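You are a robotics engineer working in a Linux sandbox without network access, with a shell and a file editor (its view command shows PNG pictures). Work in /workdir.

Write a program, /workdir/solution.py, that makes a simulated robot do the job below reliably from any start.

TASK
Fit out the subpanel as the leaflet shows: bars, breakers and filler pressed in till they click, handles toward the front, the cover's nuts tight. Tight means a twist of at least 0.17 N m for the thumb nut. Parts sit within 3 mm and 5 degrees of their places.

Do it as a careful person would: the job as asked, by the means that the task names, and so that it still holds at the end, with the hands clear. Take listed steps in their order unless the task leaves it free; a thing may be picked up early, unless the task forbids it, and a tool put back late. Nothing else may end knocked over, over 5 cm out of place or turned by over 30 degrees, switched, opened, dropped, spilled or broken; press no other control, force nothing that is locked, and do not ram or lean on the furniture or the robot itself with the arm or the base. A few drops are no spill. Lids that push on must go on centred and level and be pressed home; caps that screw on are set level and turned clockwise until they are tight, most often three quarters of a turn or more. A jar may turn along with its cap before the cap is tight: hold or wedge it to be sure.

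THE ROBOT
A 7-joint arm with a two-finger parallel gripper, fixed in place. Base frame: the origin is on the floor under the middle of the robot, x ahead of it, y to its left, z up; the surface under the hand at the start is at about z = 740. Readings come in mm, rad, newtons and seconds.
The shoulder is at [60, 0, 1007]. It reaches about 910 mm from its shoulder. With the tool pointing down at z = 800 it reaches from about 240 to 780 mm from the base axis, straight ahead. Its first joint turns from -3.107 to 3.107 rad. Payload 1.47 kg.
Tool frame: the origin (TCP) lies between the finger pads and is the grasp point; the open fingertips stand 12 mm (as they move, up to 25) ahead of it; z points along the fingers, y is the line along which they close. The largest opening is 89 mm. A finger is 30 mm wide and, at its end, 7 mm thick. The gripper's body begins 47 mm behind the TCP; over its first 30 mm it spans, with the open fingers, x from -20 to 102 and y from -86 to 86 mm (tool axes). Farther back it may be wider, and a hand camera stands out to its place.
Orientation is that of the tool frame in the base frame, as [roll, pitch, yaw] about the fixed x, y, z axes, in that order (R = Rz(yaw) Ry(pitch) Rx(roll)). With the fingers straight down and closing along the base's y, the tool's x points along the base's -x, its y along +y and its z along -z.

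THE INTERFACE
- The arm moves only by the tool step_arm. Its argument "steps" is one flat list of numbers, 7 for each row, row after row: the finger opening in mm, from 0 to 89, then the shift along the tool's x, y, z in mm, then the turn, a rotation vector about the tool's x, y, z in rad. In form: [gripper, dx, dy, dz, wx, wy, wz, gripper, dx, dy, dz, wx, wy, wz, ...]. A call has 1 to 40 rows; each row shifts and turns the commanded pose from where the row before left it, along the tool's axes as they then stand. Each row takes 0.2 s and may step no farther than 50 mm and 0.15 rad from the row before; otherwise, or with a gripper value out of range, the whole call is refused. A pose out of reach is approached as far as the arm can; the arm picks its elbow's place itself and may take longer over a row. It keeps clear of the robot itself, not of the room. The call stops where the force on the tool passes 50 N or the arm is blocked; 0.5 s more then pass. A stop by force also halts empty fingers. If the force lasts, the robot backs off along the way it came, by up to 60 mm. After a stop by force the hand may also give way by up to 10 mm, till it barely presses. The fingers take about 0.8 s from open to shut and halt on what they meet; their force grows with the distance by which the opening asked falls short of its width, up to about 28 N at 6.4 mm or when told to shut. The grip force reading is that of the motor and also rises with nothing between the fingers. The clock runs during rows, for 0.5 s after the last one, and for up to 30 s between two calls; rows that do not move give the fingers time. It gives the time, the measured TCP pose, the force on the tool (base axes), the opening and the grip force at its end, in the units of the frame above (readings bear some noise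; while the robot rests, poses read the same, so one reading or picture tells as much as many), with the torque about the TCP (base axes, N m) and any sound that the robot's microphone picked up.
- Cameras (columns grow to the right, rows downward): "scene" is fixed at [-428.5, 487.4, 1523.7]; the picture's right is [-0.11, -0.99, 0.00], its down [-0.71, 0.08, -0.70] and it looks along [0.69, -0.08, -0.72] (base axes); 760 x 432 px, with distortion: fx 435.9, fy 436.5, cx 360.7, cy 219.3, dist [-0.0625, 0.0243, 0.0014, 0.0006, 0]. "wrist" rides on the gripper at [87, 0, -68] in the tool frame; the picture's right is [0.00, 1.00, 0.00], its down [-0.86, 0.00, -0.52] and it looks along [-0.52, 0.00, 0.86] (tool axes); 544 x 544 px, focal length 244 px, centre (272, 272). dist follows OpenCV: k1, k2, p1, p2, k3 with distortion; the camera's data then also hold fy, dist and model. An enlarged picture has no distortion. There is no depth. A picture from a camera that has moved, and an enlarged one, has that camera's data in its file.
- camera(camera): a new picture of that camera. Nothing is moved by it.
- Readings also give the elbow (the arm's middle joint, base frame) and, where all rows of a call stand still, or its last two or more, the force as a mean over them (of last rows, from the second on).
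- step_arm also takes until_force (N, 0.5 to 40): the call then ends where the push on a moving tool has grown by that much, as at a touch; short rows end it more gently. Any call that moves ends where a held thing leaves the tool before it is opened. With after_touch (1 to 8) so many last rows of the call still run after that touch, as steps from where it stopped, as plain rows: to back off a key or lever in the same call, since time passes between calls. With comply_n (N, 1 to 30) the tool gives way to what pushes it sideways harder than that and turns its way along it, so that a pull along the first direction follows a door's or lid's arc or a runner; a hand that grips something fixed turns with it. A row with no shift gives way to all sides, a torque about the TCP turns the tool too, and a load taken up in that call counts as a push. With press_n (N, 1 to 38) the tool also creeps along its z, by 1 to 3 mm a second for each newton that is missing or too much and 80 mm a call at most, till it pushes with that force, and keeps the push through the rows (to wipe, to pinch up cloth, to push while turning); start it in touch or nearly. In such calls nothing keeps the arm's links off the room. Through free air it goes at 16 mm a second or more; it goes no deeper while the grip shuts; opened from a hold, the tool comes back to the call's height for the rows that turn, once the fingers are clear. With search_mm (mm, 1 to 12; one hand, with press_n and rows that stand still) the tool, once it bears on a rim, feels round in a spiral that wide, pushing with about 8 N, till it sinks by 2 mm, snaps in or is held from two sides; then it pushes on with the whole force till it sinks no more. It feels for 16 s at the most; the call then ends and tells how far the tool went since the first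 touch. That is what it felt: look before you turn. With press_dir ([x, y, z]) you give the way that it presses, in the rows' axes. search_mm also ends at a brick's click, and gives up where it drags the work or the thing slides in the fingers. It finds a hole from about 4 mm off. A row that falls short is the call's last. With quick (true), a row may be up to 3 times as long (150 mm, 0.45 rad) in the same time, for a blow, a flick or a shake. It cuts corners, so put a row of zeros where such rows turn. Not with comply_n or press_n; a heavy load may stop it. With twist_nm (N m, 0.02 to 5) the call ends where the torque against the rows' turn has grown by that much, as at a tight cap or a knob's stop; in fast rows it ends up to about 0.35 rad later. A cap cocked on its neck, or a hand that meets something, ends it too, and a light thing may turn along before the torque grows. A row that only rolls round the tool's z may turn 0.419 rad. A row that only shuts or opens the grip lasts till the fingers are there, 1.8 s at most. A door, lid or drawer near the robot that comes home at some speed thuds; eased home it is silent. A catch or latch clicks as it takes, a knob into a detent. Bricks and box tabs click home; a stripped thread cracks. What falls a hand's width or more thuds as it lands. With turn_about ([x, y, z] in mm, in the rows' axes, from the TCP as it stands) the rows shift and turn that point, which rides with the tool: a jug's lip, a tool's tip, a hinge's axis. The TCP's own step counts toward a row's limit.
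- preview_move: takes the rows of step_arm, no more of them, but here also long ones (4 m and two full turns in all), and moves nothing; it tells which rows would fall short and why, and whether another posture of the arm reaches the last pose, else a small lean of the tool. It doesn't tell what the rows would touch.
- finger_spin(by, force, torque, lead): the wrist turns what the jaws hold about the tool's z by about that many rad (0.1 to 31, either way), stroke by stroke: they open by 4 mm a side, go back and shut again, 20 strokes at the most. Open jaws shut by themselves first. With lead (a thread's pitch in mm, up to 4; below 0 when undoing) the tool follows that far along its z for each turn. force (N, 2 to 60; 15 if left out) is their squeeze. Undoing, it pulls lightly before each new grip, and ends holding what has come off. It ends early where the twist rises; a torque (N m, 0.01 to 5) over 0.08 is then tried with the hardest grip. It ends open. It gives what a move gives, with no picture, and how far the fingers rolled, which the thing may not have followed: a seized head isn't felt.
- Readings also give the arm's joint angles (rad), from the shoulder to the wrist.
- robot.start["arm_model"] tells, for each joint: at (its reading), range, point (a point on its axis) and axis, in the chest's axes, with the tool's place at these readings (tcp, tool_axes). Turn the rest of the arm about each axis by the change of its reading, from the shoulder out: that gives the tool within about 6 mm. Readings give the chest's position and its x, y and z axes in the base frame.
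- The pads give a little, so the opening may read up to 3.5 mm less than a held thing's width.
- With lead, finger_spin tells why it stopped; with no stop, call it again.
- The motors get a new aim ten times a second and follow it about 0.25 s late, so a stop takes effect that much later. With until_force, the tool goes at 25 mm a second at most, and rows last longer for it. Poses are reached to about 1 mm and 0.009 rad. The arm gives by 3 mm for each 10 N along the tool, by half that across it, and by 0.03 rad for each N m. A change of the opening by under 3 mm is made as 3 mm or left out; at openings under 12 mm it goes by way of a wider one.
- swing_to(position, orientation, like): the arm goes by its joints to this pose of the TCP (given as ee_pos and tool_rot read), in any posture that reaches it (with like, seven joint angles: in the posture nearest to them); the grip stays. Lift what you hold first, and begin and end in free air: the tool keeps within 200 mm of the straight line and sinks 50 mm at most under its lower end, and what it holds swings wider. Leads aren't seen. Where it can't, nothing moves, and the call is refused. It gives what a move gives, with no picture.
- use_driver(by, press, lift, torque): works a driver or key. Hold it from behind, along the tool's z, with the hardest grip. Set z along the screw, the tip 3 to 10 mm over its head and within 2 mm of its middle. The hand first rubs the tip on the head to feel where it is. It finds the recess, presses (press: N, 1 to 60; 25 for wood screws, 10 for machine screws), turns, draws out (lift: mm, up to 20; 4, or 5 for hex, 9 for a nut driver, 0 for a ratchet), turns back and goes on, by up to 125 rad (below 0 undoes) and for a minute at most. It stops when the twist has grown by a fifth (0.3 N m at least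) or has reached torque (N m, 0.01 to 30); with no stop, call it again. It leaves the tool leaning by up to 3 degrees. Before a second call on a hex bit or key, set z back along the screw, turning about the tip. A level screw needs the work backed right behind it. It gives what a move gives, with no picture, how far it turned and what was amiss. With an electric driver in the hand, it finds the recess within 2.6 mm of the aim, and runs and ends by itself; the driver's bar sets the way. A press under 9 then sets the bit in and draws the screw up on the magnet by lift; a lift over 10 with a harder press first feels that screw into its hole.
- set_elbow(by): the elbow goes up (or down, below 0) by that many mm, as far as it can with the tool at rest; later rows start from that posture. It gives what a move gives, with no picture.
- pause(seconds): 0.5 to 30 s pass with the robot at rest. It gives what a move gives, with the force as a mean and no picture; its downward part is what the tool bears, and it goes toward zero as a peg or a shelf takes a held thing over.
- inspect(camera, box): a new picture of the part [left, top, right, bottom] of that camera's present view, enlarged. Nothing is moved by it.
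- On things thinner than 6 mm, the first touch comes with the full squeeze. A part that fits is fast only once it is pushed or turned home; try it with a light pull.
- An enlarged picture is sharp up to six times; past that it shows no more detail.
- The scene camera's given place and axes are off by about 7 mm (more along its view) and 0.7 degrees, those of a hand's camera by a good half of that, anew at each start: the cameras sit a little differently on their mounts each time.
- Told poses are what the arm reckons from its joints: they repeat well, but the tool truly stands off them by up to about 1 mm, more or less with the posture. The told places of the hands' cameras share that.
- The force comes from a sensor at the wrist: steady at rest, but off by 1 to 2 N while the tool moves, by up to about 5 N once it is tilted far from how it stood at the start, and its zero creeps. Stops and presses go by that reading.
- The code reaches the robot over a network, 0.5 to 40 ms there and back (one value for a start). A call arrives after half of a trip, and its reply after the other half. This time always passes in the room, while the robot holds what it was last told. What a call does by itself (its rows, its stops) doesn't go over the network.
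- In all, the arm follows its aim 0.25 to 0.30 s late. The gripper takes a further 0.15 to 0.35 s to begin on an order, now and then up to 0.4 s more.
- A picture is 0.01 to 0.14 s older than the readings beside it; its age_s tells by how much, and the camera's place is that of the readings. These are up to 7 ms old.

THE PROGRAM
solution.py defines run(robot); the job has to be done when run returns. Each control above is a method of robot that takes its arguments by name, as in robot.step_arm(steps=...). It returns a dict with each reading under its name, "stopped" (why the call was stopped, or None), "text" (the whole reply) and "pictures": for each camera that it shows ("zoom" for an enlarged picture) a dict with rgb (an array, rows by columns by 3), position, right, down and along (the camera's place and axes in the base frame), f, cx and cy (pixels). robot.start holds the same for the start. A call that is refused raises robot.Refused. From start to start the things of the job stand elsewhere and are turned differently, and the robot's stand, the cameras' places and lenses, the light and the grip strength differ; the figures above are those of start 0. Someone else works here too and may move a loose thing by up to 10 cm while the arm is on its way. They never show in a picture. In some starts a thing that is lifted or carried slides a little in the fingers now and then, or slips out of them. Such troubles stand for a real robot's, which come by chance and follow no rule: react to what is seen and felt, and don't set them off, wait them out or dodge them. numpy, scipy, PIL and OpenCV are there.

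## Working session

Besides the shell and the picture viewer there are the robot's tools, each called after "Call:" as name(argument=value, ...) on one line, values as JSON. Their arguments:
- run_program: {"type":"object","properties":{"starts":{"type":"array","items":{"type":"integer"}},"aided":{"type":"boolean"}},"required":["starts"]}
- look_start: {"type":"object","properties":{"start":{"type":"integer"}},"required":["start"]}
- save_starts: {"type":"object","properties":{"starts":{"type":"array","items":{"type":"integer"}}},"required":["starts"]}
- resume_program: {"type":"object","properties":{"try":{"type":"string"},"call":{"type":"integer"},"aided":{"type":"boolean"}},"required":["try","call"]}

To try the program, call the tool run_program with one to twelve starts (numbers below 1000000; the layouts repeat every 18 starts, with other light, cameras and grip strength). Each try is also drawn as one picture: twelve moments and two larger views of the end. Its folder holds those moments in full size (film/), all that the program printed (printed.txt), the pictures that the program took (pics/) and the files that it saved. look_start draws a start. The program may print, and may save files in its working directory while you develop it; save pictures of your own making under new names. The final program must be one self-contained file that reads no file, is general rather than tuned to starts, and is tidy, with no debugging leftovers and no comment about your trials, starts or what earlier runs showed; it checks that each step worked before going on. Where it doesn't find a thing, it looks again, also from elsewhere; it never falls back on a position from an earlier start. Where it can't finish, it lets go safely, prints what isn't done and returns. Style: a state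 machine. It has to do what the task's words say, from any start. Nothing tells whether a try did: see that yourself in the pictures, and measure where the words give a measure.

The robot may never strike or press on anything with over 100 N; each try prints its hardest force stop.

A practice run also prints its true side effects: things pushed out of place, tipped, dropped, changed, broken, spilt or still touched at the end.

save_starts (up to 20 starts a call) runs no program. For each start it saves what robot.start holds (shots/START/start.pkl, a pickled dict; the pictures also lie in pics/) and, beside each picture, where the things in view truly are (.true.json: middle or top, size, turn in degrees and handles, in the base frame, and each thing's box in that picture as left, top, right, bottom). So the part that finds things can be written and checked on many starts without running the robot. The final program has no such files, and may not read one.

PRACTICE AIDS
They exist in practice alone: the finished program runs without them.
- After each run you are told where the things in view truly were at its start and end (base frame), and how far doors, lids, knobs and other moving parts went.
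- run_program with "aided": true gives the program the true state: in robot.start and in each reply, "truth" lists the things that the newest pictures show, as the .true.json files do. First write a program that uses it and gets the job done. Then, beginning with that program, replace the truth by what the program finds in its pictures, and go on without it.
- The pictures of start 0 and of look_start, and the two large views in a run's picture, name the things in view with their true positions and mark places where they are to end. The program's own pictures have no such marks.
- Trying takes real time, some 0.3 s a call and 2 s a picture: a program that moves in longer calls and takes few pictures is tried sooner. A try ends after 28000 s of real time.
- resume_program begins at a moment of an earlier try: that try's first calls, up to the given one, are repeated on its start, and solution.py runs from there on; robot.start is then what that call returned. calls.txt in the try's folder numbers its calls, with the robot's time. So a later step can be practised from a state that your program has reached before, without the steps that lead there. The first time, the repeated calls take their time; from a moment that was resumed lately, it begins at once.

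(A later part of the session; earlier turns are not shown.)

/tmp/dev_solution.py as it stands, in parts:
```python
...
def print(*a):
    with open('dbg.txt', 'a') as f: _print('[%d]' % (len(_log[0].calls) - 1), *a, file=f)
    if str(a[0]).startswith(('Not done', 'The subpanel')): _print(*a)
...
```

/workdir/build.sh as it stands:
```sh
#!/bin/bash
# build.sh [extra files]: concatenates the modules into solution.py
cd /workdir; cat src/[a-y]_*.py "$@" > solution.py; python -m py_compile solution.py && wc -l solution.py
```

```bash
cd /workdir; sed -n 1345,1850p solution.py
```

```text
    return score, thing and squared(thing, floor)


# ---------------------------------------------------------------- room to move

LIFT = 100.0
INLAND = 130.0      # from this far within the edge of the bench, what falls stays on it
LEANS = (-72 * DEG, 32 * DEG)


def above(hand, height):
    """The hand drawn back as steeply as its fingers can slide off what is between them."""
    return moved(hand, way_up(hand[:3, 1]) * height)


class Room:
    """What stands where, and where that leaves room for the arm."""

    def __init__(self, kinematics):
        self.kinematics = kinematics
        self.floor = BENCH_Z
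        self.fixed, self.boards, self.stand, self.loose = [], [], [], []

    def solids(self, without=None):
        return self.fixed + self.boards + self.stand + [thing.solid for thing in self.loose if thing is not without]

    def hand_spare(self, T, opening, solids, rise=0.0):
        """The room that the hand has beyond its margins, at T and on its way up; below 0 if too little."""
        fingers, up = finger_shape(round(opening)), way_up(T[:3, 1])
        spare = min(lowest(fingers, T) - self.floor, lowest(PALM, T) - self.floor - 5)
        spare = 25.0 if spare >= 0 else spare - 2
        for (shape, margin), solid in itertools.product(((PALM, 6.0), (fingers, 2.0)), solids):
            if spare > -8:
                spare = min(spare, gap((shape, T), solid, up, rise) - margin)
        return spare

    def grip_spare(self, move, solids):
        """The room that the hand has as it goes in open, and as it comes out shut."""
        shut = finger_shape(round(move.width)), move.thing.pose @ move.hold
        return min([self.hand_spare(move.hand, move.opening, solids, LIFT)]
                   + [gap(shut, solid, EZ, LIFT) - 0.5 for solid in solids])

    def arm_spare(self, centres, radii, solids):
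        distances = [shape.distance(apply(inverse(T), centres)) for shape, T in solids
                     if (np.linalg.norm(centres - apply(T, shape.middle), axis=1) - radii).min() < shape.radius + 35]
        return (np.min([centres[:, 2] - self.floor] + distances, axis=0) - radii).min() - 8

    def posture(self, T, opening, solids, rise=0.0, spare=0.0):
        """The joints at rise above T, if the arm can go straight down from there with room to spare."""
        if self.hand_spare(T, opening, solids, rise) < spare:
            return None
        joints = self.kinematics.solve(T)
        if joints is None or self.arm_spare(*self.kinematics.balls(joints)[1:], solids) < spare:
            return None
        return self.kinematics.solve(above(T, rise), joints)

    def spare(self, joints, opening, load, solids):
        """The room that the arm has in a posture. load is the held thing as a solid in the tool's frame, or None."""
        T, centres, radii = self.kinematics.balls(joints)
        found = [self.hand_spare(T, opening, solids), self.arm_spare(centres, radii, solids)]
        if load:
            found += [gap((load[0], T @ load[1]), solid) - 3 for solid in solids]
            found += [lowest(load[0], T @ load[1]) - self.floor - 10]
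        return min(found)

    def clear(self, stops, needed, *state):
        """Whether the arm has the needed room all along a swing through some postures."""
        return all(self.spare(joints, *state) >= needed
                   for a, b in zip(stops, stops[1:]) for joints in self.kinematics.between(a, b, 40))

    def route(self, start, goal, *state):
        """The postures by way of which the arm swings clear from start to goal."""
        def raised(joints, by):
            return np.r_[joints[0], max(joints[1] - by, Kinematics.LOW[1]), joints[2:]]

        needed = min(10, self.spare(start, *state) - 1, self.spare(goal, *state) - 1)
        options = [[]]
        for by in (0.12, 0.3, 0.55):
            options += [[raised((start + goal) / 2, by)], [raised(start, by), raised(goal, by)]]
        for vias in options:
            if self.clear([start, *vias, goal], needed, *state):
                return vias
        raise NoWay('there is no clear way for the arm')

    def viewpoints(self, target, distance, sight=-EZ):
        """Poses and joints from which the camera sees the target along about that line of sight."""
        outward = heading(target - self.kinematics.shoulder)
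        options = []
        for swivel, lean, extra in itertools.product(steps(150, 30) * DEG, (0, -15, -31, -48, -62), (0, 70)):
            T = aiming(target, distance + extra, level(outward + swivel), lean * DEG)
            miss = np.linalg.norm((T @ CAMERA)[:3, 2] - sight)
            options.append((miss + 0.1 * abs(swivel) + 0.002 * abs(lean) + 0.002 * extra, T))
        for _, T in sorted(options, key=lambda option: option[0]):
            joints = self.posture(T, OPEN, self.solids(), spare=20)
            if joints is not None and joints[1] > -0.7 and joints[5] > 0.2:
                yield T, joints


# ---------------------------------------------------------------- how the parts are handled

PRESS_FORCES = (22, 29, 37)


@dataclass
class Press:
    """Where the fingertips can press a part home, clear of its handle and button."""
    tips: tuple
    side: float = 90        # heading of the hand's camera, in degrees
    opening: float = 0
    forces: tuple = PRESS_FORCES


@dataclass
class Handling:
    """How a kind of part is held while it is fitted, in its own frame."""
    tips: tuple             # the point midway between the fingertips
    sides: tuple            # headings that the hand's camera may have, in degrees
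    width: float            # of the part between the fingers
    opening: float          # of the fingers on their way to the part
    release: float          # of the fingers as they leave it in its seat
    yaws: tuple = (0,)      # turns that make no difference to the seated part, in degrees
    bears: float = 1.5      # how high over its seat it first bears when it is in line
    press: Press = None     # for a part that clicks home
    leans: tuple = (0,)     # that the hand may have, in degrees
    pieces: tuple = (0,)    # the pieces by which it may be moved about


def breaker_handling(button):
    """Shut fingers press behind the handle; where a button sits there, open ones press astride the handle."""
    press = Press((0, -11, NOSE_Z), 0, 15, (22, 26)) if button else Press((0, 10, NOSE_Z))
    return Handling((0, 0, SHOULDER_Z + 2), (0, 180), NOSE_LENGTH, 60, 52, press=press, pieces=(0, 1))


HANDLING = {
    'terminal bar': Handling((0, 0, 7.5), (0, 180), 10, 28, 18, (0, 180), press=Press((0, 0, 18), 0)),
    'double breaker': breaker_handling(button=False),
    'single breaker': breaker_handling(button=False),
    'arc fault breaker': breaker_handling(button=True),
    'ground fault breaker': breaker_handling(button=True),
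    'panel cover': Handling((0, HANDLE_Y, 5), (0, 180), 8, 30, 26, leans=(0, -12, 12, -24, 24)),
    'thumb nut': Handling((0, 0, 5), range(0, 360, 30), 24, 40, 31, range(0, 360, 30), bears=7.0),
    'filler plate': Handling((0, 0, 13), (90, -90), 6, 20, 13, (0, 180), 2.0, Press((0, 0, 19.6)), pieces=(0, 1, 2)),
}


@dataclass
class Task:
    """A part and its seat in the panel frame. The fingers are wider than a breaker, so they
    hold it aside, away from a neighbour; one that is hemmed in on both sides is let go early."""
    name: str
    kind: str
    seat: tuple
    aside: float = 0.0
    hemmed_in: bool = False


def breaker_task(kind, *slots, **options):
    name = f"{kind} in slot {'-'.join(map(str, slots))}"
    return Task(name, kind, (slot_x(np.mean(slots)), SLOT_Y, SEAT_Z), **options)


TASKS = [
    Task('left terminal bar', 'terminal bar', (-HOLDER_X, HOLDER_Y, SEAT_Z)),
    Task('right terminal bar', 'terminal bar', (HOLDER_X, HOLDER_Y, SEAT_Z)),
    breaker_task('double breaker', 1, 2),
    breaker_task('arc fault breaker', 3, aside=4.5),
    breaker_task('arc fault breaker', 7),
    breaker_task('single breaker', 4, aside=4.5),
    breaker_task('ground fault breaker', 5, aside=4.5),
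    breaker_task('single breaker', 6, hemmed_in=True),
    Task('cover', 'panel cover', (0, 0, RIM_Z)),
    Task('left thumb nut', 'thumb nut', (-STUD_X, STUD_Y, RIM_Z + 2)),
    Task('right thumb nut', 'thumb nut', (STUD_X, STUD_Y, RIM_Z + 2)),
    Task('filler in slot 8', 'filler plate', (slot_x(8) + 0.9, SLOT_Y, RIM_Z - 3)),
]


# ---------------------------------------------------------------- planning a move

@dataclass
class Move:
    """One trip of a thing in the fingers or, if the width is 0, under their tips."""
    thing: Thing
    hold: np.ndarray            # the hand's pose in the thing's frame
    width: float
    opening: float
    goal: np.ndarray = None     # the thing's pose when the fingers open
    rest: np.ndarray = None     # its pose after that, if it is set down on the bench
    in_place: bool = False      # whether it already sits in its seat
    skew: tuple = (0,) * 6      # how far off the hold the hand goes in; shutting the fingers brings the thing in line

    @property
    def hand(self):
        return self.thing.pose @ self.hold @ twist(self.skew)


def pinch(tips, side, width, lean=0.0):
    """The hand's pose with its fingertips at a point."""
    T = leaning(side, lean)
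    return moved(T, tips - T[:3, 2] * tip_reach(width))


def pad_cover(hold, width, face):
    """How well the finger pads cover a convex face, from 0 to 1; 0 if the patch is too small to hold by."""
    face = cv2.convexHull(np.float32(apply(inverse(hold), face)[:, [0, 2]]))
    tip = tip_reach(width)
    area = cv2.intersectConvexConvex(face, np.float32(rectangle(both(15), (tip - 30, tip), 0)[:, :2]))[0]
    return area / np.prod(np.minimum(cv2.minAreaRect(face)[1], 28)) if area > 40 else 0.0


def stable_ups(kind, line):
    """The directions in a thing, square to a line, that may point up when it is set down."""
    ups = [EZ]
    if 'breaker' in kind:
        ups += [EX, -EX, EY, -EY]
    if kind == 'terminal bar':
        ups += [EY, -EY, -EZ]
    if kind == 'thumb nut':
        ups += [np.cross(line, EZ), np.cross(EZ, line), -EZ]
    if kind == 'filler plate':      # aslant on the edge of its plug, or leaning on its handle
        ups += [unit(up) for s in both(1) for up in ((2 * s, 0, 1), (4 * s, 0, -3))]
    return [up for up in ups if up.any() and abs(up @ line) < 0.1]


@dataclass
class Pinch:
    """A way in which the fingers can close on a thing, and the rest in which they may set it down."""
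    thing: Thing
    face: np.ndarray
    width: float
    middle: np.ndarray
    levelled: np.ndarray        # turns the thing so that the fingers close along y and can come straight down
    swing: float                # the turn about y from there to the rest

    @cached_property
    def rest(self):
        return rested(self.thing.kind, turn(EY * self.swing) @ self.levelled)

    def turned(self, short):
        """The swing, less a share of the angle from which the thing still topples into its rest."""
        shape = self.thing.shape
        topple = np.arctan2(np.ptp(apply(self.rest, shape.corners)[:, 0]) / 2, apply(self.rest, shape.middle)[2])
        return self.swing - np.sign(self.swing) * short * topple

    def move(self, lean, along, depth, short=0.0):
        tips = apply(self.levelled, self.middle) + EX * along + leaning(EX, lean)[:3, 2] * depth
        goal = rested(self.thing.kind, turn(EY * self.turned(short)) @ self.levelled) if short else self.rest
        return Move(self.thing, inverse(self.levelled) @ pinch(tips, EX, self.width, lean), self.width, OPEN,
                    goal, self.rest)


def pinches(thing, tipping):
    """The pinches that set a thing down about as it lies, or else tipped toward upright."""
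    lines = [s * axis for axis in np.eye(3) for s in both(1)]
    if thing.kind == 'thumb nut':
        lines = [level(angle) for angle in np.arange(16) * np.pi / 8] + [EZ, -EZ]
    for line, i in itertools.product(lines, HANDLING[thing.kind].pieces):
        corners = thing.shape.pieces[i].corners
        depths = corners @ line
        if abs(thing.pose[2, :3] @ line) > 0.75 or np.ptp(depths) > OPEN - 8:
            continue
        face = corners[depths > depths.max() - 1.6]
        middle = (face.min(0) + face.max(0)) / 2
        middle += line * (depths.max() - np.ptp(depths) / 2 - middle @ line)
        up = thing.pose[:3, :3].T @ way_up(thing.pose[:3, :3] @ line)
        side, ups = np.cross(line, up), stable_ups(thing.kind, line)
        if tipping:
            ups = [u for u in ups if u[2] > thing.pose[2, 2] + 0.25]
        else:
            ups = [u for u in ups if u @ up > 0.45][:1] or [up]
        for u in ups:
            yield Pinch(thing, face, np.ptp(depths), middle, pose(rotation=[side, line, up]),
                        -np.arctan2(u @ side, u @ up))


class Planner:
    """Chooses the next move for a thing: into its seat, upright, or to where there is room for that."""

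    def __init__(self, room, panel, random):
        self.room, self.panel, self.random, self.clearings = room, panel, random, None
        self.failures = []          # poses of the hand at which taking a thing went wrong

    def plan(self, thing, task):
        solids = self.room.solids(thing)
        astray = not thing.rests_at(self.room.floor) and thing.kind != 'panel cover'
        move = not astray and self.fitting(thing, task, solids)
        if move or thing.kind == 'panel cover':
            return move

        def fits(later):
            return not later.upright or later.kind != task.kind or self.fitting(later, task, solids, 5)

        def flippable(later):
            return any(self.room.posture(later.pose @ flip.hold, flip.opening, solids, LIFT, 5) is not None
                       for flip in flips)

        move = self.moving(thing, fits, True)
        if not move and (astray or thing.upright):
            move = self.moving(thing, fits)
        elif not move:
            flips = (flip for flip in self.grips(thing, True, []) if self.setting_down([flip], fits))
            flips = list(itertools.islice(flips, 8))
            move = self.moving(thing, flippable)
        if not move and astray:
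            move = self.setting_down(self.tight_grips(thing, solids), fits)
        if lowest(*thing.solid) > self.room.floor + 10:
            return move or self.dragging(thing, solids)
        for other in sorted(self.room.loose, key=lambda other: gap(other.solid, thing.solid)):
            if not move and other is not thing and other.kind != 'panel cover' and gap(other.solid, thing.solid) < 80:
                move = self.moving(other, lambda later: gap(later.solid, thing.solid) > 150)
        move = move or self.setting_down(self.tight_grips(thing, solids), lambda later: True)
        return move or self.dragging(thing, solids)

    def failed(self, hand):
        """How often a grip like this one has gone wrong."""
        return sum(np.abs((hand - other)[:3] * (25, 25, 25, 1)).max() < 6 for other in self.failures)

    def fitting(self, thing, task, solids, spare=0):
        """The move that takes an upright thing to its seat, or None."""
        if not thing.upright:
            return None
        how = HANDLING[thing.kind]
        options = []
        for side, lean in itertools.product(np.multiply(how.sides, DEG), np.multiply(how.leans, DEG)):
            hold = pinch(how.tips + EX * task.aside + EZ * 15 * np.sin(abs(lean)), level(side), how.width, lean)
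            hand = thing.pose @ hold
            options.append((min(12, self.room.hand_spare(hand, how.opening, solids, LIFT)) - 100 * abs(lean)
                            + hand[:3, 0] @ self.room.kinematics.outward(thing.middle), hold))
        for _, hold in sorted(options, key=lambda option: -option[0]):
            hand = thing.pose @ hold
            if self.failed(hand) > 1 or self.room.posture(hand, how.opening, solids, LIFT, spare) is None:
                continue
            goals = [self.panel @ flat(*task.seat, yaw * DEG) for yaw in how.yaws]
            for goal in sorted(goals, key=lambda T: -(T @ hold)[:3, 0] @ self.room.kinematics.outward(T[:3, 3])):
                if self.room.posture(goal @ hold, how.release, self.room.boards, LIFT) is not None:
                    return Move(thing, hold, how.width, how.opening, goal)
        return None

    def grips(self, thing, tipping, solids):
        """Moves that set a thing down about as it lies, or else tipped toward upright; the best first,
        with their goal and rest given over the origin. A tipped thing may be let go short of its rest."""
        found = []
        for grip in pinches(thing, tipping):
            offset = np.ptp(apply(grip.levelled, grip.face)[:, 0]) / 2
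            alongs = [0] + [s * (offset + beyond) for beyond in (-18, 2, 10) for s in both(1) if offset > 20]
            variants = [(0, 0), (0.3, 0), (0.55, 0)] if tipping else [(0, along) for along in alongs]
            for lean, (short, along) in itertools.product(np.arange(-70, 31, 5 if tipping else 10) * DEG, variants):
                if LEANS[0] < lean + grip.turned(short) < LEANS[1]:
                    cover, move = max((self.cleared(grip.move(lean, along, depth, short), grip.face, solids)
                                       for depth in (12, 0, -10)), key=lambda option: option[0])
                    if cover > 0.24:
                        cost = (0.5 * short + 0.3 * abs(lean) + 0.2 * abs(lean + grip.turned(short))
                                + 0.015 * abs(along) + 0.3 * abs(move.hand[2, 1]) + 0.5 * self.failed(move.hand))
                        found.append((cover + 0.01 * (move.opening - move.width) - cost, move))
        return [move for _, move in sorted(found, key=lambda option: -option[0])]

    def tight_grips(self, thing, solids):
        """Like grips, for a thing in a tight place: random grips are jiggled till they fit as well as can be."""
        solids = near(thing.middle, solids, 220)

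        def rated(grip, x):
            lean, along, depth, slack, aside, roll, yaw = x
            move = grip.move(lean, along, depth)
            move.opening = round(min(OPEN, grip.width + np.clip(slack, 4, 16)))
            aside = np.clip(aside, *both((move.opening - grip.width - 3) / 2))
            move.skew = (0, aside, 0, np.clip(roll, -0.15, 0.15), 0, np.clip(yaw, -0.15, 0.15))
            cover, fingers = pad_cover(move.hold, grip.width, grip.face), finger_shape(round(grip.width) + 4)
            if cover < 0.2 or not LEANS[0] < lean + grip.swing < LEANS[1]:
                return -99, -99, move, grip, x
            itself = (thing.shape, np.eye(4))
            spare = min(self.room.grip_spare(move, solids), self.room.kinematics.reach_spare(move.hand) / 2 - 2,
                        4 * (gap((fingers, move.hold), itself, grip.levelled[2, :3], LIFT) - 1.5),
                        gap((PALM, move.hold), itself) - 5, lowest(fingers, move.goal @ move.hold) - 1,
                        gap((finger_shape(move.opening), move.hand), thing.solid, way_up(move.hand[:3, 1]), LIFT) - 2.3)
            merit = min(spare, 1) + 5 * min(cover, 0.6) - abs(lean) - 4 * np.hypot(*move.skew[3::2])
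            return merit - 2 * self.failed(move.hand), spare, move, grip, x

        spread = np.array([0.4, 16, 8, 4, 1.5, 0.05, 0.05])
        options = [rated(grip, self.random.normal((0, 0, 0, 9, 0, 0, 0), spread))
                   for grip in pinches(thing, False) for _ in range(200)]
        for keep, step in ((24, 0.35), (10, 0.2), (5, 0.08)):
            options = sorted(options, key=lambda option: -option[0])[:keep]
            for i, _ in itertools.product(range(len(options)), range(1200 // keep)):
                change = self.random.normal(0, spread * step) * (self.random.random(7) < 0.5)
                options[i] = max(options[i], rated(options[i][3], options[i][4] + change), key=lambda o: o[0])
        return [move for _, spare, move, *_ in sorted(options, key=lambda option: -option[0])
                if spare > -1.8 and self.room.posture(move.hand, move.opening, solids, LIFT, -1.8) is not None]

    def dragging(self, thing, solids):
        """A move that draws a thing by its top toward the nearest place where it can be gripped; or None."""
        solids, raised = near(thing.middle, solids, 260), (thing.shape, moved(thing.pose, EZ))
        needed = min([0] + [gap(raised, solid) for solid in solids]) - 2.5
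        for length, angle in itertools.product(range(20, 121, 20), np.arange(8) * np.pi / 4):
            way = self.panel[:3, :3] @ level(angle)
            if all(gap(raised, solid, way, length) > needed for solid in solids):
                move = self.drag_along(thing, way, length, solids)
                if move and self.tight_grips(Thing(thing.kind, moved(thing.pose, way * length)), solids):
                    return move
        return None

    def drag_along(self, thing, way, length, solids):
        """Of some random places for shut fingertips on a thing's top, the one from which they can go farthest."""
        top = apply(thing.pose, thing.shape.corners)
        top = top[top[:, 2] > top[:, 2].max() - 3]
        best = (0, None)
        for _ in range(300):
            point = self.random.dirichlet(np.full(len(top), 0.3)) @ top
            side = self.panel[:3, :3] @ level(self.random.integers(4) * np.pi / 2)
            hand = pinch(point + side * self.random.uniform(-8, 8), side, 0)
            if self.room.posture(hand, 0, solids, LIFT) is None:
                continue
            far = next((far for far in range(0, length, 2)
                        if self.room.hand_spare(moved(hand, way * (far + 2)), 0, solids, LIFT) < 0), length)
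            merit = far - abs(np.cross(point - thing.middle, way)[2]) - 0.1 * np.linalg.norm(point - thing.middle)
            if merit > best[0]:
                best = (merit, Move(thing, inverse(thing.pose) @ hand, 0, 0, moved(thing.pose, way * far)))
        return best[1]

    def cleared(self, move, face, solids):
        """How well the pads cover a face, and the move, once the hand is drawn back clear of the bench at both
        ends of the move, of the thing's ledges and of other solids."""
        thing, hold, shut = move.thing, move.hold, finger_shape(round(move.width))
        solids = near(thing.middle, solids, 260)
        for T, floor in ((thing.pose, self.room.floor + 1.5), (move.goal, 0.5)) * 2:
            lack = max(floor - lowest(shut, T @ hold), floor + 5 - lowest(PALM, T @ hold))
            hold = moved(hold, T[2, :3] * max(lack, 0))
        up = thing.pose[:3, :3].T @ way_up((thing.pose @ hold)[:3, 1])
        while (cover := pad_cover(hold, move.width, face)) > 0.24:
            if gap((finger_shape(round(move.width) + 4), hold), (thing.shape, np.eye(4)), up, LIFT) > 1.2:
                for opening in np.minimum(OPEN, move.width + np.array([14, 8])):
                    drawn = replace(move, hold=hold, opening=opening)
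                    if self.room.grip_spare(drawn, solids) >= 0 and gap((PALM, hold), (thing.shape, np.eye(4))) > 4:
                        return cover, drawn
            hold = moved(hold, up * 2)
        return 0.0, move

    def moving(self, thing, good, tipping=False):
        """A move that sets a thing down in a good place; or None."""
        solids = self.room.solids(thing)
        moves = (move for move in self.grips(thing, tipping, solids)
                 if self.room.posture(move.hand, move.opening, solids, LIFT) is not None)
        return self.setting_down(list(itertools.islice(moves, 12)), good)

    def setting_down(self, moves, good):
        """The first of some moves of one thing for which there is a good place on the bench, or None."""
        if not moves:
            return None
        thing, kinematics = moves[0].thing, self.room.kinematics
        solids = self.room.solids(thing)
        spots = self.spots(thing, solids)

        @lru_cache(maxsize=None)
        def places(i):
            start, options = kinematics.solve(moves[i].hand), []
            for (cost, spot), yaw in itertools.product(spots, np.arange(0, 360, 30) * DEG):
                place = flat(*spot[:2], self.room.floor, heading(self.panel[:3, 0]) + yaw)
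                joints = kinematics.solve(place @ moves[i].goal @ moves[i].hold)
                if joints is not None:
                    options.append((cost + kinematics.effort(joints if start is None else start, joints), place))
            return [place for _, place in sorted(options, key=lambda option: option[0])]

        for spare, (i, move) in itertools.product((12, 0), enumerate(moves)):
            for place in places(i):
                if self.room.posture(place @ move.goal @ move.hold, move.opening, solids, LIFT, spare) is None:
                    continue
                if good(Thing(thing.kind, place @ move.rest)):
                    return replace(move, goal=place @ move.goal, rest=place @ move.rest)
        return None

    def spots(self, thing, solids):
        """Free points of the bench within easy reach and well away from its edge, each with a cost, the best first.
        The way there should not cross the work."""
        points, widths, inland = self.clearings
        distances = np.min([shape.distance(apply(inverse(T), points + EZ * 6)) for shape, T in solids], axis=0)
        free = np.minimum(distances, widths) - thing.shape.radius
        reach = np.linalg.norm((points - self.room.kinematics.shoulder)[:, :2], axis=1)
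        ways = np.linspace(points, (*thing.middle[:2], self.room.floor), 12) + EZ * 6
        crossing = sum(np.mean([shape.distance(apply(inverse(T), way)) < 0 for way in ways], axis=0)
                       for shape, T in self.room.fixed[:1] + self.room.stand)
        cost = (np.abs(reach - 480) / 100 + np.linalg.norm(points - thing.middle, axis=1) / 300
                - np.minimum(free, 60) / 25 + 4 * crossing + 3 * ramp(inland, INLAND, 40))
        usable = np.flatnonzero((free > 8) & (reach > 280) & (reach < 660))
        chosen = []
        for i in usable[np.argsort(cost[usable])]:
            if len(chosen) < 14 and all(np.linalg.norm(points[i] - other) > 55 for _, other in chosen):
                chosen.append((cost[i], points[i]))
        return chosen

    def inland_shift(self, joints, middle, *burden):
        """The clear, level shift that takes a held thing farthest from the bench's edge, if it is near that."""
        points, _, inland = self.clearings
        kinematics = self.room.kinematics
        T = kinematics.chain(joints)[0]
        shifts = (points - middle) * (1, 1, 0)
        lengths = np.linalg.norm(shifts, axis=1)
        gains = np.minimum(inland, INLAND) - inland[lengths.argmin()] - 0.3 * lengths
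        needed = min(5, self.room.spare(joints, *burden))
        for i in sorted(np.flatnonzero((gains > 10) & (lengths < 100)), key=lambda i: -gains[i]):
            goal = kinematics.solve(moved(T, shifts[i]), joints)
            if goal is None or kinematics.solve(moved(T, shifts[i] + EZ * LIFT), goal) is None:
                continue
            if self.room.spare(goal, *burden) >= needed and self.room.clear([joints, goal], needed, *burden):
                return shifts[i]
        return None
```

```bash
cd /workdir; python - <<'EOF'
import ast,re,collections
s=open('solution.py').read(); t=ast.parse(s)
defs=set()
for n in ast.walk(t):
    if isinstance(n,(ast.FunctionDef,ast.ClassDef)): defs.add(n.name)
    if isinstance(n,ast.Name) and isinstance(n.ctx,ast.Store): defs.add(n.id)
    if isinstance(n,ast.Attribute) and isinstance(n.ctx,ast.Store): defs.add(n.attr)
    if isinstance(n,ast.alias): defs.add(n.asname or n.name)
loads=collections.Counter([n.id for n in ast.walk(t) if isinstance(n,ast.Name) and isinstance(n.ctx,ast.Load)]+[n.attr for n in ast.walk(t) if isinstance(n,ast.Attribute) and isinstance(n.ctx,ast.Load)])
print(sorted(d for d in defs if not loads[d]))
EOF
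grep -n "print(" solution.py; sed -n '/^SURVEY_POINTS/,/^class Job/p;/def screw(self)/,/def release/p' solution.py; md5sum solution.py; cp solution.py /tmp/final_v11.py
```

```text
['_', '__init__']
1097:    def footprint(self, shape, T):
1126:        known = np.any([ndimage.binary_dilation(self.footprint(*solid), iterations=4) for solid in solids], axis=0)
1190:    taken = np.any([bench.footprint(*solid) for solid in fixed], axis=0)
1192:        if not set(family(guess.kind)) & set(wanted) or taken[bench.footprint(*guess.solid)].mean() > 0.25:
1200:            taken |= bench.footprint(*thing.solid)
1883:                print(f'Setback in {state.__name__}: {setback}')
2340:        print(f'Done: {self.todo.pop(0).name}')
2385:            print(f'Setback in letting go: {setback}')
2392:        print('Not done: ' + ', '.join(undone) if undone else 'The subpanel is fitted out.')
SURVEY_POINTS = ((-330, 0), (-130, -160), (120, -160), (330, -160), (500, -110),
                 (480, 80), (330, 30), (190, 70), (-100, 90))
MOST_SETBACKS, MOST_MOVES, MOST_STROKES = 12, 24, 16
STROKE = 4.4        # by which the wrist turns a nut in one grip
SNUG_NM, TIGHT_NM, AMPLE_NM = 0.1, 0.21, 0.27
DRAG_FORCE = 6


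class Job:
    def screw(self):
        """Runs the nut down its stud, stroke by stroke, and tightens it once it is snug.
        Between strokes the fingers open only a little, and stay above the breakers."""
        arm, width = self.arm, self.how.width
        tips = apply(self.panel, (*self.task.seat[:2], SEAT_Z + NOSE_Z + 1.3))
        for _ in range(MOST_STROKES):
            arm.roll(max(STROKE / 2 - arm.joints[6], 0.1), 0.15, THREAD_PITCH, twist_nm=SNUG_NM)
            snug = 'torque' in str(arm.stopped)
            arm.jaws(width + 7)
            arm.roll(-STROKE / 2 - arm.joints[6])
            arm.settle(pinch(tips, level(heading(arm.tool[:3, 0])), width), within=0.7)
            arm.stay(3)
            idle = arm.moment[2]
            arm.grasp(width)
            if snug and self.tighten(idle):
                return self.let_go
        self.release()
        raise Setback(f'the {self.task.name} did not come tight')

    def tighten(self, idle):
        """Turns a snug nut on in short steps, and reads the twist at rest after each. Tells whether it is tight.
        The fingers slip on the knurl and a single reading may be off, so the third highest one counts."""
        twists = [0.0, 0.0]
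        for _ in range(34):
            self.arm.rows(np.outer((0.03, 0.03, 0, 0), (0, 0, 0, 0, 0, 1)))
            twists.append(self.arm.moment[2] - idle)
            if sorted(twists)[-3] >= AMPLE_NM:
                break
        return sorted(twists)[-3] >= TIGHT_NM

    def release(self):
ccca7d413e536033325eaea77027225b  solution.py
```

Call:
run_program(starts=[84,85,86,87,88,89])

```text
start 84: the program ran to its end; ended at 1279 s after 739 calls; force stops 0; side effects: none; picture: runs/049_start84/film.png
truly, at the start (base frame, mm): panel cover middle [464.0, 307.0, 769.0], turned 9.0 degrees; terminal bar middle [343.0, 96.0, 745.0], turned -85.0 degrees; terminal bar middle [292.0, -15.0, 745.0], turned -37.0 degrees; double breaker middle [548.0, -400.0, 774.0], turned -104.0 degrees; arc fault breaker middle [408.0, -221.0, 774.0], turned -51.0 degrees; single breaker middle [526.0, -313.0, 774.0], turned -104.0 degrees; ground fault breaker middle [425.0, -400.0, 774.0], turned -86.0 degrees; single breaker middle [365.0, -312.0, 774.0], turned -99.0 degrees; arc fault breaker middle [520.0, -244.0, 774.0], turned -81.0 degrees; filler plate middle [279.0, -382.0, 750.0], turned -159.0 degrees; thumb nut middle [289.0, -103.0, 747.0], turned -101.0 degrees; thumb nut middle [322.0, -187.0, 747.0], turned -113.0 degrees
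truly, at the end (base frame, mm): panel cover middle [464.0, 307.0, 769.0], turned 9.0 degrees; terminal bar middle [343.0, 96.0, 745.0], turned -85.0 degrees; terminal bar middle [374.0, -508.0, 749.0], turned -150.0 degrees; double breaker middle [548.0, -400.0, 774.0], turned -104.0 degrees; arc fault breaker middle [408.0, -221.0, 774.0], turned -51.0 degrees; single breaker middle [526.0, -313.0, 774.0], turned -104.0 degrees; ground fault breaker middle [425.0, -400.0, 774.0], turned -86.0 degrees; single breaker middle [365.0, -312.0, 774.0], turned -99.0 degrees; arc fault breaker middle [520.0, -244.0, 774.0], turned -81.0 degrees; filler plate middle [279.0, -382.0, 750.0], turned -159.0 degrees; thumb nut middle [289.0, -103.0, 747.0], turned -101.0 degrees; thumb nut middle [322.0, -187.0, 747.0], turned -113.0 degrees
Setback in lower: the left terminal bar does not go in
Setback in lower: the left terminal bar does not go in
Setback in lower: the left terminal bar does not go in
Setback in lower: the left terminal bar does not go in
Setback in lower: the left terminal bar does not go in
Setback in lower: the left terminal bar does not go in
Setback in lower: the left terminal bar does not go in
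Setback in lower: the left terminal bar does not go in
Setback in lower: the left terminal bar does not go in
Setback in lower: the left terminal bar does not go in
Setback in lower: the left terminal bar does not go in
Setback in lower: the left terminal bar does not go in
Setback in lower: the left terminal bar does not go in
Not done: left terminal bar, right terminal bar, double breaker in slot 1-2, arc fault breaker in slot 3, arc fault breaker in slot 7, single breaker in slot 4, ground fault breaker in slot 5, single breaker in slot 6, cover, left thumb nut, right thumb nut, filler in slot 8

start 85: the program ran to its end; ended at 1656 s after 1119 calls; force stops 0; side effects: none; picture: runs/049_start85/film.png
truly, at the start (base frame, mm): panel cover middle [251.0, 598.0, 769.0], turned -135.0 degrees; terminal bar middle [365.0, 311.0, 749.0], turned -26.0 degrees; terminal bar middle [423.0, 212.0, 745.0], turned 102.0 degrees; double breaker middle [848.0, 198.0, 774.0], turned -57.0 degrees; arc fault breaker middle [581.0, 236.0, 752.0], turned -69.0 degrees; single breaker middle [747.0, 289.0, 774.0], turned -35.0 degrees; ground fault breaker middle [698.0, 143.0, 774.0], turned -53.0 degrees; single breaker middle [604.0, 146.0, 774.0], turned -43.0 degrees; arc fault breaker middle [679.0, 339.0, 774.0], turned -45.0 degrees; filler plate middle [733.0, 62.0, 750.0], turned 28.0 degrees; thumb nut middle [660.0, 199.0, 747.0], turned -67.0 degrees; thumb nut middle [555.0, 62.0, 747.0], turned 128.0 degrees
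truly, at the end (base frame, mm): panel cover middle [481.0, 410.0, 821.0], turned -45.0 degrees; double breaker middle [445.0, 482.0, 796.0], turned -45.0 degrees; arc fault breaker middle [544.0, 384.0, 796.0], turned -45.0 degrees; single breaker middle [526.0, 402.0, 796.0], turned -45.0 degrees; ground fault breaker middle [508.0, 420.0, 796.0], turned -45.0 degrees; single breaker middle [490.0, 437.0, 796.0], turned -45.0 degrees; arc fault breaker middle [472.0, 455.0, 796.0], turned -45.0 degrees; filler plate middle [563.0, 365.0, 817.0], turned 135.0 degrees; thumb nut middle [561.0, 316.0, 819.0], turned -61.0 degrees; thumb nut middle [387.0, 490.0, 819.0], turned 130.0 degrees; subpanel leaflet middle [568.0, 730.0, 873.0], turned -33.0 degrees
Done: left terminal bar
Done: right terminal bar
Setback in take: the fingers did not close on the thing as they should
Done: double breaker in slot 1-2
Done: arc fault breaker in slot 3
Done: arc fault breaker in slot 7
Done: single breaker in slot 4
Done: ground fault breaker in slot 5
Done: single breaker in slot 6
Done: cover
Done: left thumb nut
Done: right thumb nut
Done: filler in slot 8
The subpanel is fitted out.

start 86: the program ran to its end; ended at 1350 s after 918 calls; force stops 0; side effects: none; picture: runs/049_start86/film.png
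truly, at the start (base frame, mm): panel cover middle [145.0, 704.0, 769.0], turned -135.0 degrees; terminal bar middle [158.0, 450.0, 749.0], turned -75.0 degrees; terminal bar middle [336.0, 304.0, 745.0], turned -129.0 degrees; double breaker middle [697.0, 233.0, 774.0], turned -32.0 degrees; arc fault breaker middle [478.0, 300.0, 774.0], turned -52.0 degrees; single breaker middle [646.0, 380.0, 774.0], turned -48.0 degrees; ground fault breaker middle [491.0, 164.0, 774.0], turned -37.0 degrees; single breaker middle [576.0, 243.0, 774.0], turned -33.0 degrees; arc fault breaker middle [573.0, 406.0, 774.0], turned -17.0 degrees; filler plate middle [455.0, 340.0, 750.0], turned -51.0 degrees; thumb nut middle [385.0, 235.0, 747.0], turned 38.0 degrees; thumb nut middle [444.0, 230.0, 747.0], turned -57.0 degrees
truly, at the end (base frame, mm): panel cover middle [375.0, 516.0, 821.0], turned -45.0 degrees; double breaker middle [339.0, 588.0, 796.0], turned -45.0 degrees; arc fault breaker middle [366.0, 562.0, 796.0], turned -45.0 degrees; single breaker middle [420.0, 508.0, 796.0], turned -45.0 degrees; ground fault breaker middle [402.0, 526.0, 796.0], turned -45.0 degrees; single breaker middle [384.0, 544.0, 796.0], turned -45.0 degrees; arc fault breaker middle [438.0, 490.0, 796.0], turned -45.0 degrees; filler plate middle [457.0, 471.0, 817.0], turned -45.0 degrees; thumb nut middle [281.0, 596.0, 819.0], turned 55.0 degrees; thumb nut middle [455.0, 422.0, 819.0], turned -66.0 degrees; subpanel leaflet middle [458.0, 827.0, 873.0], turned -31.0 degrees
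Done: left terminal bar
Done: right terminal bar
Done: double breaker in slot 1-2
Done: arc fault breaker in slot 3
Done: arc fault breaker in slot 7
Done: single breaker in slot 4
Done: ground fault breaker in slot 5
Done: single breaker in slot 6
Done: cover
Done: left thumb nut
Done: right thumb nut
Done: filler in slot 8
The subpanel is fitted out.

start 87: the program ran to its end; ended at 1383 s after 960 calls; force stops 0; side effects: none; picture: runs/049_start87/film.png
truly, at the start (base frame, mm): panel cover middle [145.0, 633.0, 769.0], turned -135.0 degrees; terminal bar middle [226.0, 346.0, 749.0], turned -72.0 degrees; terminal bar middle [317.0, 290.0, 749.0], turned -47.0 degrees; double breaker middle [722.0, 250.0, 765.0], turned -84.0 degrees; arc fault breaker middle [454.0, 239.0, 774.0], turned -56.0 degrees; single breaker middle [645.0, 336.0, 774.0], turned -47.0 degrees; ground fault breaker middle [507.0, 87.0, 774.0], turned -15.0 degrees; single breaker middle [564.0, 199.0, 752.0], turned -44.0 degrees; arc fault breaker middle [608.0, 374.0, 774.0], turned -36.0 degrees; filler plate middle [580.0, 31.0, 750.0], turned -169.0 degrees; thumb nut middle [357.0, 211.0, 747.0], turned 29.0 degrees; thumb nut middle [384.0, 157.0, 747.0], turned 44.0 degrees
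truly, at the end (base frame, mm): panel cover middle [374.0, 445.0, 821.0], turned -45.0 degrees; double breaker middle [339.0, 518.0, 796.0], turned -45.0 degrees; arc fault breaker middle [366.0, 491.0, 796.0], turned -45.0 degrees; single breaker middle [384.0, 473.0, 796.0], turned -45.0 degrees; ground fault breaker middle [402.0, 455.0, 796.0], turned -45.0 degrees; single breaker middle [420.0, 437.0, 796.0], turned -45.0 degrees; arc fault breaker middle [438.0, 419.0, 796.0], turned -45.0 degrees; filler plate middle [456.0, 400.0, 817.0], turned -45.0 degrees; thumb nut middle [455.0, 351.0, 819.0], turned 50.0 degrees; thumb nut middle [281.0, 525.0, 819.0], turned 56.0 degrees; subpanel leaflet middle [516.0, 730.0, 873.0], turned -43.0 degrees
Done: left terminal bar
Done: right terminal bar
Done: double breaker in slot 1-2
Done: arc fault breaker in slot 3
Done: arc fault breaker in slot 7
Done: single breaker in slot 4
Done: ground fault breaker in slot 5
Done: single breaker in slot 6
Done: cover
Done: left thumb nut
Done: right thumb nut
Done: filler in slot 8
The subpanel is fitted out.

start 88: the program ran to its end; ended at 1342 s after 913 calls; force stops 0; side effects: none; picture: runs/049_start88/film.png
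truly, at the start (base frame, mm): panel cover middle [216.0, 562.0, 769.0], turned -135.0 degrees; terminal bar middle [244.0, 347.0, 749.0], turned -62.0 degrees; terminal bar middle [367.0, 259.0, 749.0], turned -45.0 degrees; double breaker middle [754.0, 181.0, 765.0], turned -48.0 degrees; arc fault breaker middle [564.0, 180.0, 774.0], turned -71.0 degrees; single breaker middle [686.0, 223.0, 774.0], turned -45.0 degrees; ground fault breaker middle [723.0, 78.0, 774.0], turned -52.0 degrees; single breaker middle [607.0, 120.0, 774.0], turned -42.0 degrees; arc fault breaker middle [675.0, 279.0, 774.0], turned -40.0 degrees; filler plate middle [586.0, 10.0, 750.0], turned -133.0 degrees; thumb nut middle [481.0, 111.0, 747.0], turned -31.0 degrees; thumb nut middle [523.0, 93.0, 747.0], turned -42.0 degrees; subpanel leaflet middle [556.0, 690.0, 873.0], turned -57.0 degrees
truly, at the end (base frame, mm): panel cover middle [446.0, 375.0, 821.0], turned -45.0 degrees; double breaker middle [410.0, 447.0, 796.0], turned -45.0 degrees; arc fault breaker middle [437.0, 420.0, 796.0], turned -45.0 degrees; single breaker middle [491.0, 366.0, 796.0], turned -45.0 degrees; ground fault breaker middle [473.0, 384.0, 796.0], turned -45.0 degrees; single breaker middle [455.0, 402.0, 796.0], turned -45.0 degrees; arc fault breaker middle [509.0, 348.0, 796.0], turned -45.0 degrees; filler plate middle [528.0, 330.0, 817.0], turned -45.0 degrees; thumb nut middle [351.0, 455.0, 819.0], turned -14.0 degrees; thumb nut middle [525.0, 281.0, 819.0], turned -29.0 degrees; subpanel leaflet middle [556.0, 690.0, 873.0], turned -57.0 degrees
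Done: left terminal bar
Done: right terminal bar
Done: double breaker in slot 1-2
Done: arc fault breaker in slot 3
Done: arc fault breaker in slot 7
Done: single breaker in slot 4
Done: ground fault breaker in slot 5
Done: single breaker in slot 6
Done: cover
Done: left thumb nut
Done: right thumb nut
Done: filler in slot 8
The subpanel is fitted out.

start 89: the program ran to its end; ended at 1409 s after 941 calls; force stops 0; side effects: none; picture: runs/049_start89/film.png
truly, at the start (base frame, mm): panel cover middle [123.0, 716.0, 769.0], turned 12.0 degrees; terminal bar middle [190.0, 474.0, 749.0], turned -11.0 degrees; terminal bar middle [285.0, 336.0, 745.0], turned 134.0 degrees; double breaker middle [707.0, 316.0, 774.0], turned -22.0 degrees; arc fault breaker middle [463.0, 321.0, 774.0], turned -40.0 degrees; single breaker middle [654.0, 372.0, 774.0], turned -40.0 degrees; ground fault breaker middle [565.0, 208.0, 774.0], turned -45.0 degrees; single breaker middle [558.0, 344.0, 774.0], turned -44.0 degrees; arc fault breaker middle [594.0, 450.0, 774.0], turned -13.0 degrees; filler plate middle [633.0, 177.0, 750.0], turned -3.0 degrees; thumb nut middle [480.0, 248.0, 747.0], turned -120.0 degrees; thumb nut middle [402.0, 213.0, 747.0], turned -63.0 degrees
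truly, at the end (base frame, mm): panel cover middle [375.0, 515.0, 821.0], turned -45.0 degrees; double breaker middle [339.0, 588.0, 796.0], turned -45.0 degrees; arc fault breaker middle [366.0, 562.0, 796.0], turned -45.0 degrees; single breaker middle [420.0, 508.0, 796.0], turned -45.0 degrees; ground fault breaker middle [402.0, 526.0, 796.0], turned -45.0 degrees; single breaker middle [384.0, 544.0, 796.0], turned -45.0 degrees; arc fault breaker middle [438.0, 490.0, 796.0], turned -45.0 degrees; filler plate middle [457.0, 470.0, 817.0], turned -45.0 degrees; thumb nut middle [455.0, 422.0, 819.0], turned -148.0 degrees; thumb nut middle [281.0, 596.0, 819.0], turned -49.0 degrees; subpanel leaflet middle [500.0, 808.0, 873.0], turned -56.0 degrees
Done: left terminal bar
Done: right terminal bar
Done: double breaker in slot 1-2
Done: arc fault breaker in slot 3
Done: arc fault breaker in slot 7
Done: single breaker in slot 4
Done: ground fault breaker in slot 5
Done: single breaker in slot 6
Done: cover
Done: left thumb nut
Done: right thumb nut
Done: filler in slot 8
The subpanel is fitted out.
```

View /workdir/runs/049_start84/film.png

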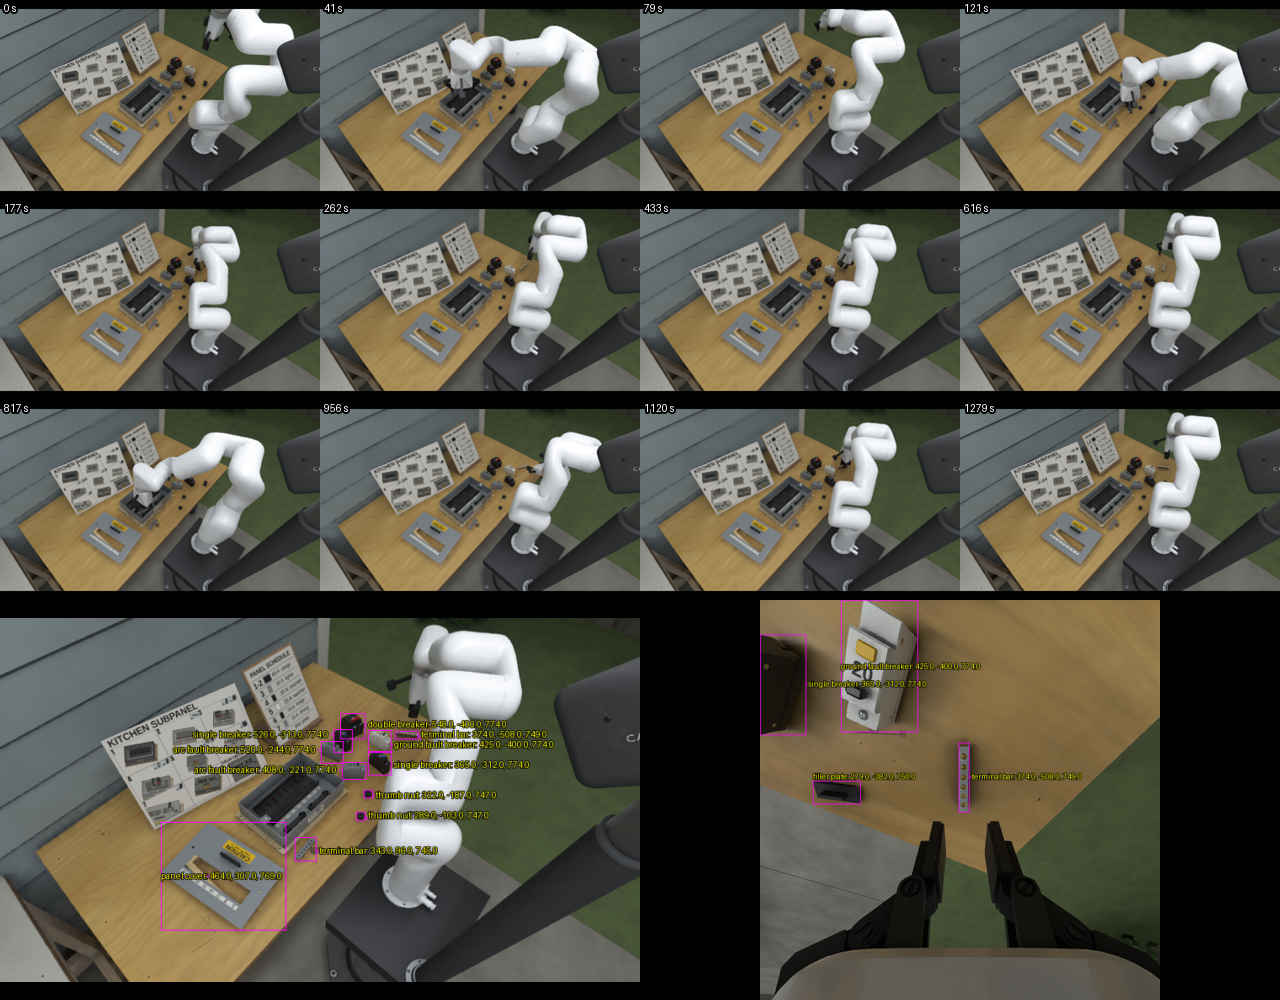

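```bash
cd /workdir; ls runs/049_start84 runs/049_start84/pics | head -40; sed -n 1,130p runs/049_start84/calls.txt | cut -c1-200
```

```text
runs/049_start84:
calls.txt
film
film.png
pics
printed.txt
solution.py

runs/049_start84/pics:
000_scene.json
000_scene.png
000_wrist.json
000_wrist.png
005_wrist.json
005_wrist.png
008_wrist.json
008_wrist.png
012_zoom.json
012_zoom.png
015_zoom.json
015_zoom.png
019_zoom.json
019_zoom.png
022_zoom.json
022_zoom.png
026_zoom.json
026_zoom.png
029_zoom.json
029_zoom.png
033_zoom.json
033_zoom.png
036_zoom.json
036_zoom.png
040_zoom.json
040_zoom.png
045_zoom.json
045_zoom.png
048_zoom.json
048_zoom.png
052_zoom.json
1 0.8 s step_arm
2 4.0 s swing_to
3 5.0 s pause
4 5.0 s camera
5 7.8 s swing_to
6 8.8 s pause
7 8.9 s camera
8 11.5 s swing_to
9 12.5 s pause
10 12.6 s inspect
11 15.1 s swing_to
12 16.1 s pause
13 16.1 s inspect
14 17.8 s swing_to
15 18.8 s pause
16 18.8 s inspect
17 20.4 s swing_to
18 21.4 s pause
19 21.4 s inspect
20 25.5 s swing_to
21 26.5 s pause
22 26.6 s inspect
23 29.2 s swing_to
24 30.2 s pause
25 30.3 s inspect
26 35.3 s swing_to
27 36.3 s pause
28 36.4 s inspect
29 38.1 s swing_to
30 39.1 s pause
31 39.1 s inspect
32 40.7 s swing_to
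33 41.8 s pause
34 41.8 s inspect
35 43.7 s step_arm
36 45.3 s swing_to
37 46.3 s pause
38 46.3 s inspect
39 48.7 s swing_to
40 49.7 s pause
41 49.7 s inspect
42 52.0 s swing_to
43 53.1 s pause
44 53.1 s inspect
45 55.4 s swing_to
46 56.4 s pause
47 56.5 s inspect
48 57.2 s step_arm
49 58.9 s swing_to
50 59.9 s pause
51 59.9 s camera
52 63.0 s swing_to
53 64.1 s pause
54 64.1 s camera
55 66.6 s swing_to
56 67.6 s pause
57 67.7 s camera
58 72.6 s swing_to
59 73.6 s pause
60 73.7 s camera
61 76.2 s swing_to
62 77.2 s pause
63 77.3 s camera
64 79.3 s swing_to
65 80.3 s pause
66 80.3 s camera
67 82.4 s swing_to
68 83.4 s pause
69 83.4 s camera
70 84.6 s swing_to
71 85.6 s pause
72 85.7 s camera
73 87.8 s swing_to
74 88.8 s pause
75 88.9 s camera
76 93.9 s step_arm
77 95.7 s swing_to
78 96.7 s pause
79 96.7 s camera
80 100.5 s swing_to
81 101.5 s pause
82 101.5 s camera
83 105.4 s swing_to
84 106.4 s pause
85 106.4 s inspect
86 108.0 s step_arm
87 108.8 s step_arm
88 109.5 s step_arm
89 113.7 s step_arm
90 114.4 s step_arm
91 115.7 s step_arm
92 117.1 s step_arm
93 118.5 s step_arm
94 119.5 s step_arm
95 120.6 s step_arm
96 122.9 s swing_to
97 126.3 s step_arm
98 129.1 s step_arm
99 130.3 s step_arm
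100 131.4 s step_arm
101 132.5 s step_arm
102 133.7 s step_arm
103 135.2 s step_arm
104 141.2 s swing_to
105 142.3 s pause
106 142.3 s camera
107 146.4 s swing_to
108 147.4 s pause
109 147.5 s camera
110 150.4 s swing_to
111 151.5 s pause
112 151.5 s inspect
113 152.3 s step_arm
114 153.0 s step_arm
115 157.0 s step_arm
116 157.8 s step_arm
117 158.5 s step_arm
118 160.1 s step_arm
119 161.9 s step_arm
120 162.6 s step_arm
121 164.0 s step_arm
122 165.0 s step_arm
123 166.4 s swing_to
124 167.6 s swing_to
125 168.7 s swing_to
126 170.0 s swing_to
127 172.2 s step_arm
128 175.0 s step_arm
129 176.1 s step_arm
130 177.2 s step_arm
```

```bash
cd /workdir; ./build.sh dev/log.py
```

```text
2471 solution.py
```

Call:
run_program(starts=[84])

```text
start 84: the program ran to its end; ended at 1434 s after 994 calls; force stops 0; side effects: none; picture: runs/050_start84/film.png
truly, at the start (base frame, mm): panel cover middle [464.0, 307.0, 769.0], turned 9.0 degrees; terminal bar middle [343.0, 96.0, 745.0], turned -85.0 degrees; terminal bar middle [292.0, -15.0, 745.0], turned -37.0 degrees; double breaker middle [548.0, -400.0, 774.0], turned -104.0 degrees; arc fault breaker middle [408.0, -221.0, 774.0], turned -51.0 degrees; single breaker middle [526.0, -313.0, 774.0], turned -104.0 degrees; ground fault breaker middle [425.0, -400.0, 774.0], turned -86.0 degrees; single breaker middle [365.0, -312.0, 774.0], turned -99.0 degrees; arc fault breaker middle [520.0, -244.0, 774.0], turned -81.0 degrees; filler plate middle [279.0, -382.0, 750.0], turned -159.0 degrees; thumb nut middle [289.0, -103.0, 747.0], turned -101.0 degrees; thumb nut middle [322.0, -187.0, 747.0], turned -113.0 degrees
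truly, at the end (base frame, mm): panel cover middle [481.0, 0.0, 821.0], turned -90.0 degrees; double breaker middle [506.0, 76.0, 796.0], turned -90.0 degrees; arc fault breaker middle [506.0, 38.0, 796.0], turned -90.0 degrees; single breaker middle [506.0, -38.0, 796.0], turned -90.0 degrees; ground fault breaker middle [506.0, -13.0, 796.0], turned -90.0 degrees; single breaker middle [506.0, 13.0, 796.0], turned -90.0 degrees; arc fault breaker middle [506.0, -64.0, 796.0], turned -90.0 degrees; filler plate middle [507.0, -90.0, 817.0], turned -90.0 degrees; thumb nut middle [470.0, 123.0, 819.0], turned -51.0 degrees; thumb nut middle [470.0, -123.0, 819.0], turned -61.0 degrees; subpanel leaflet middle [786.0, 130.0, 873.0], turned -102.0 degrees
The subpanel is fitted out.
cpu 37 calls 995 pics 146
```

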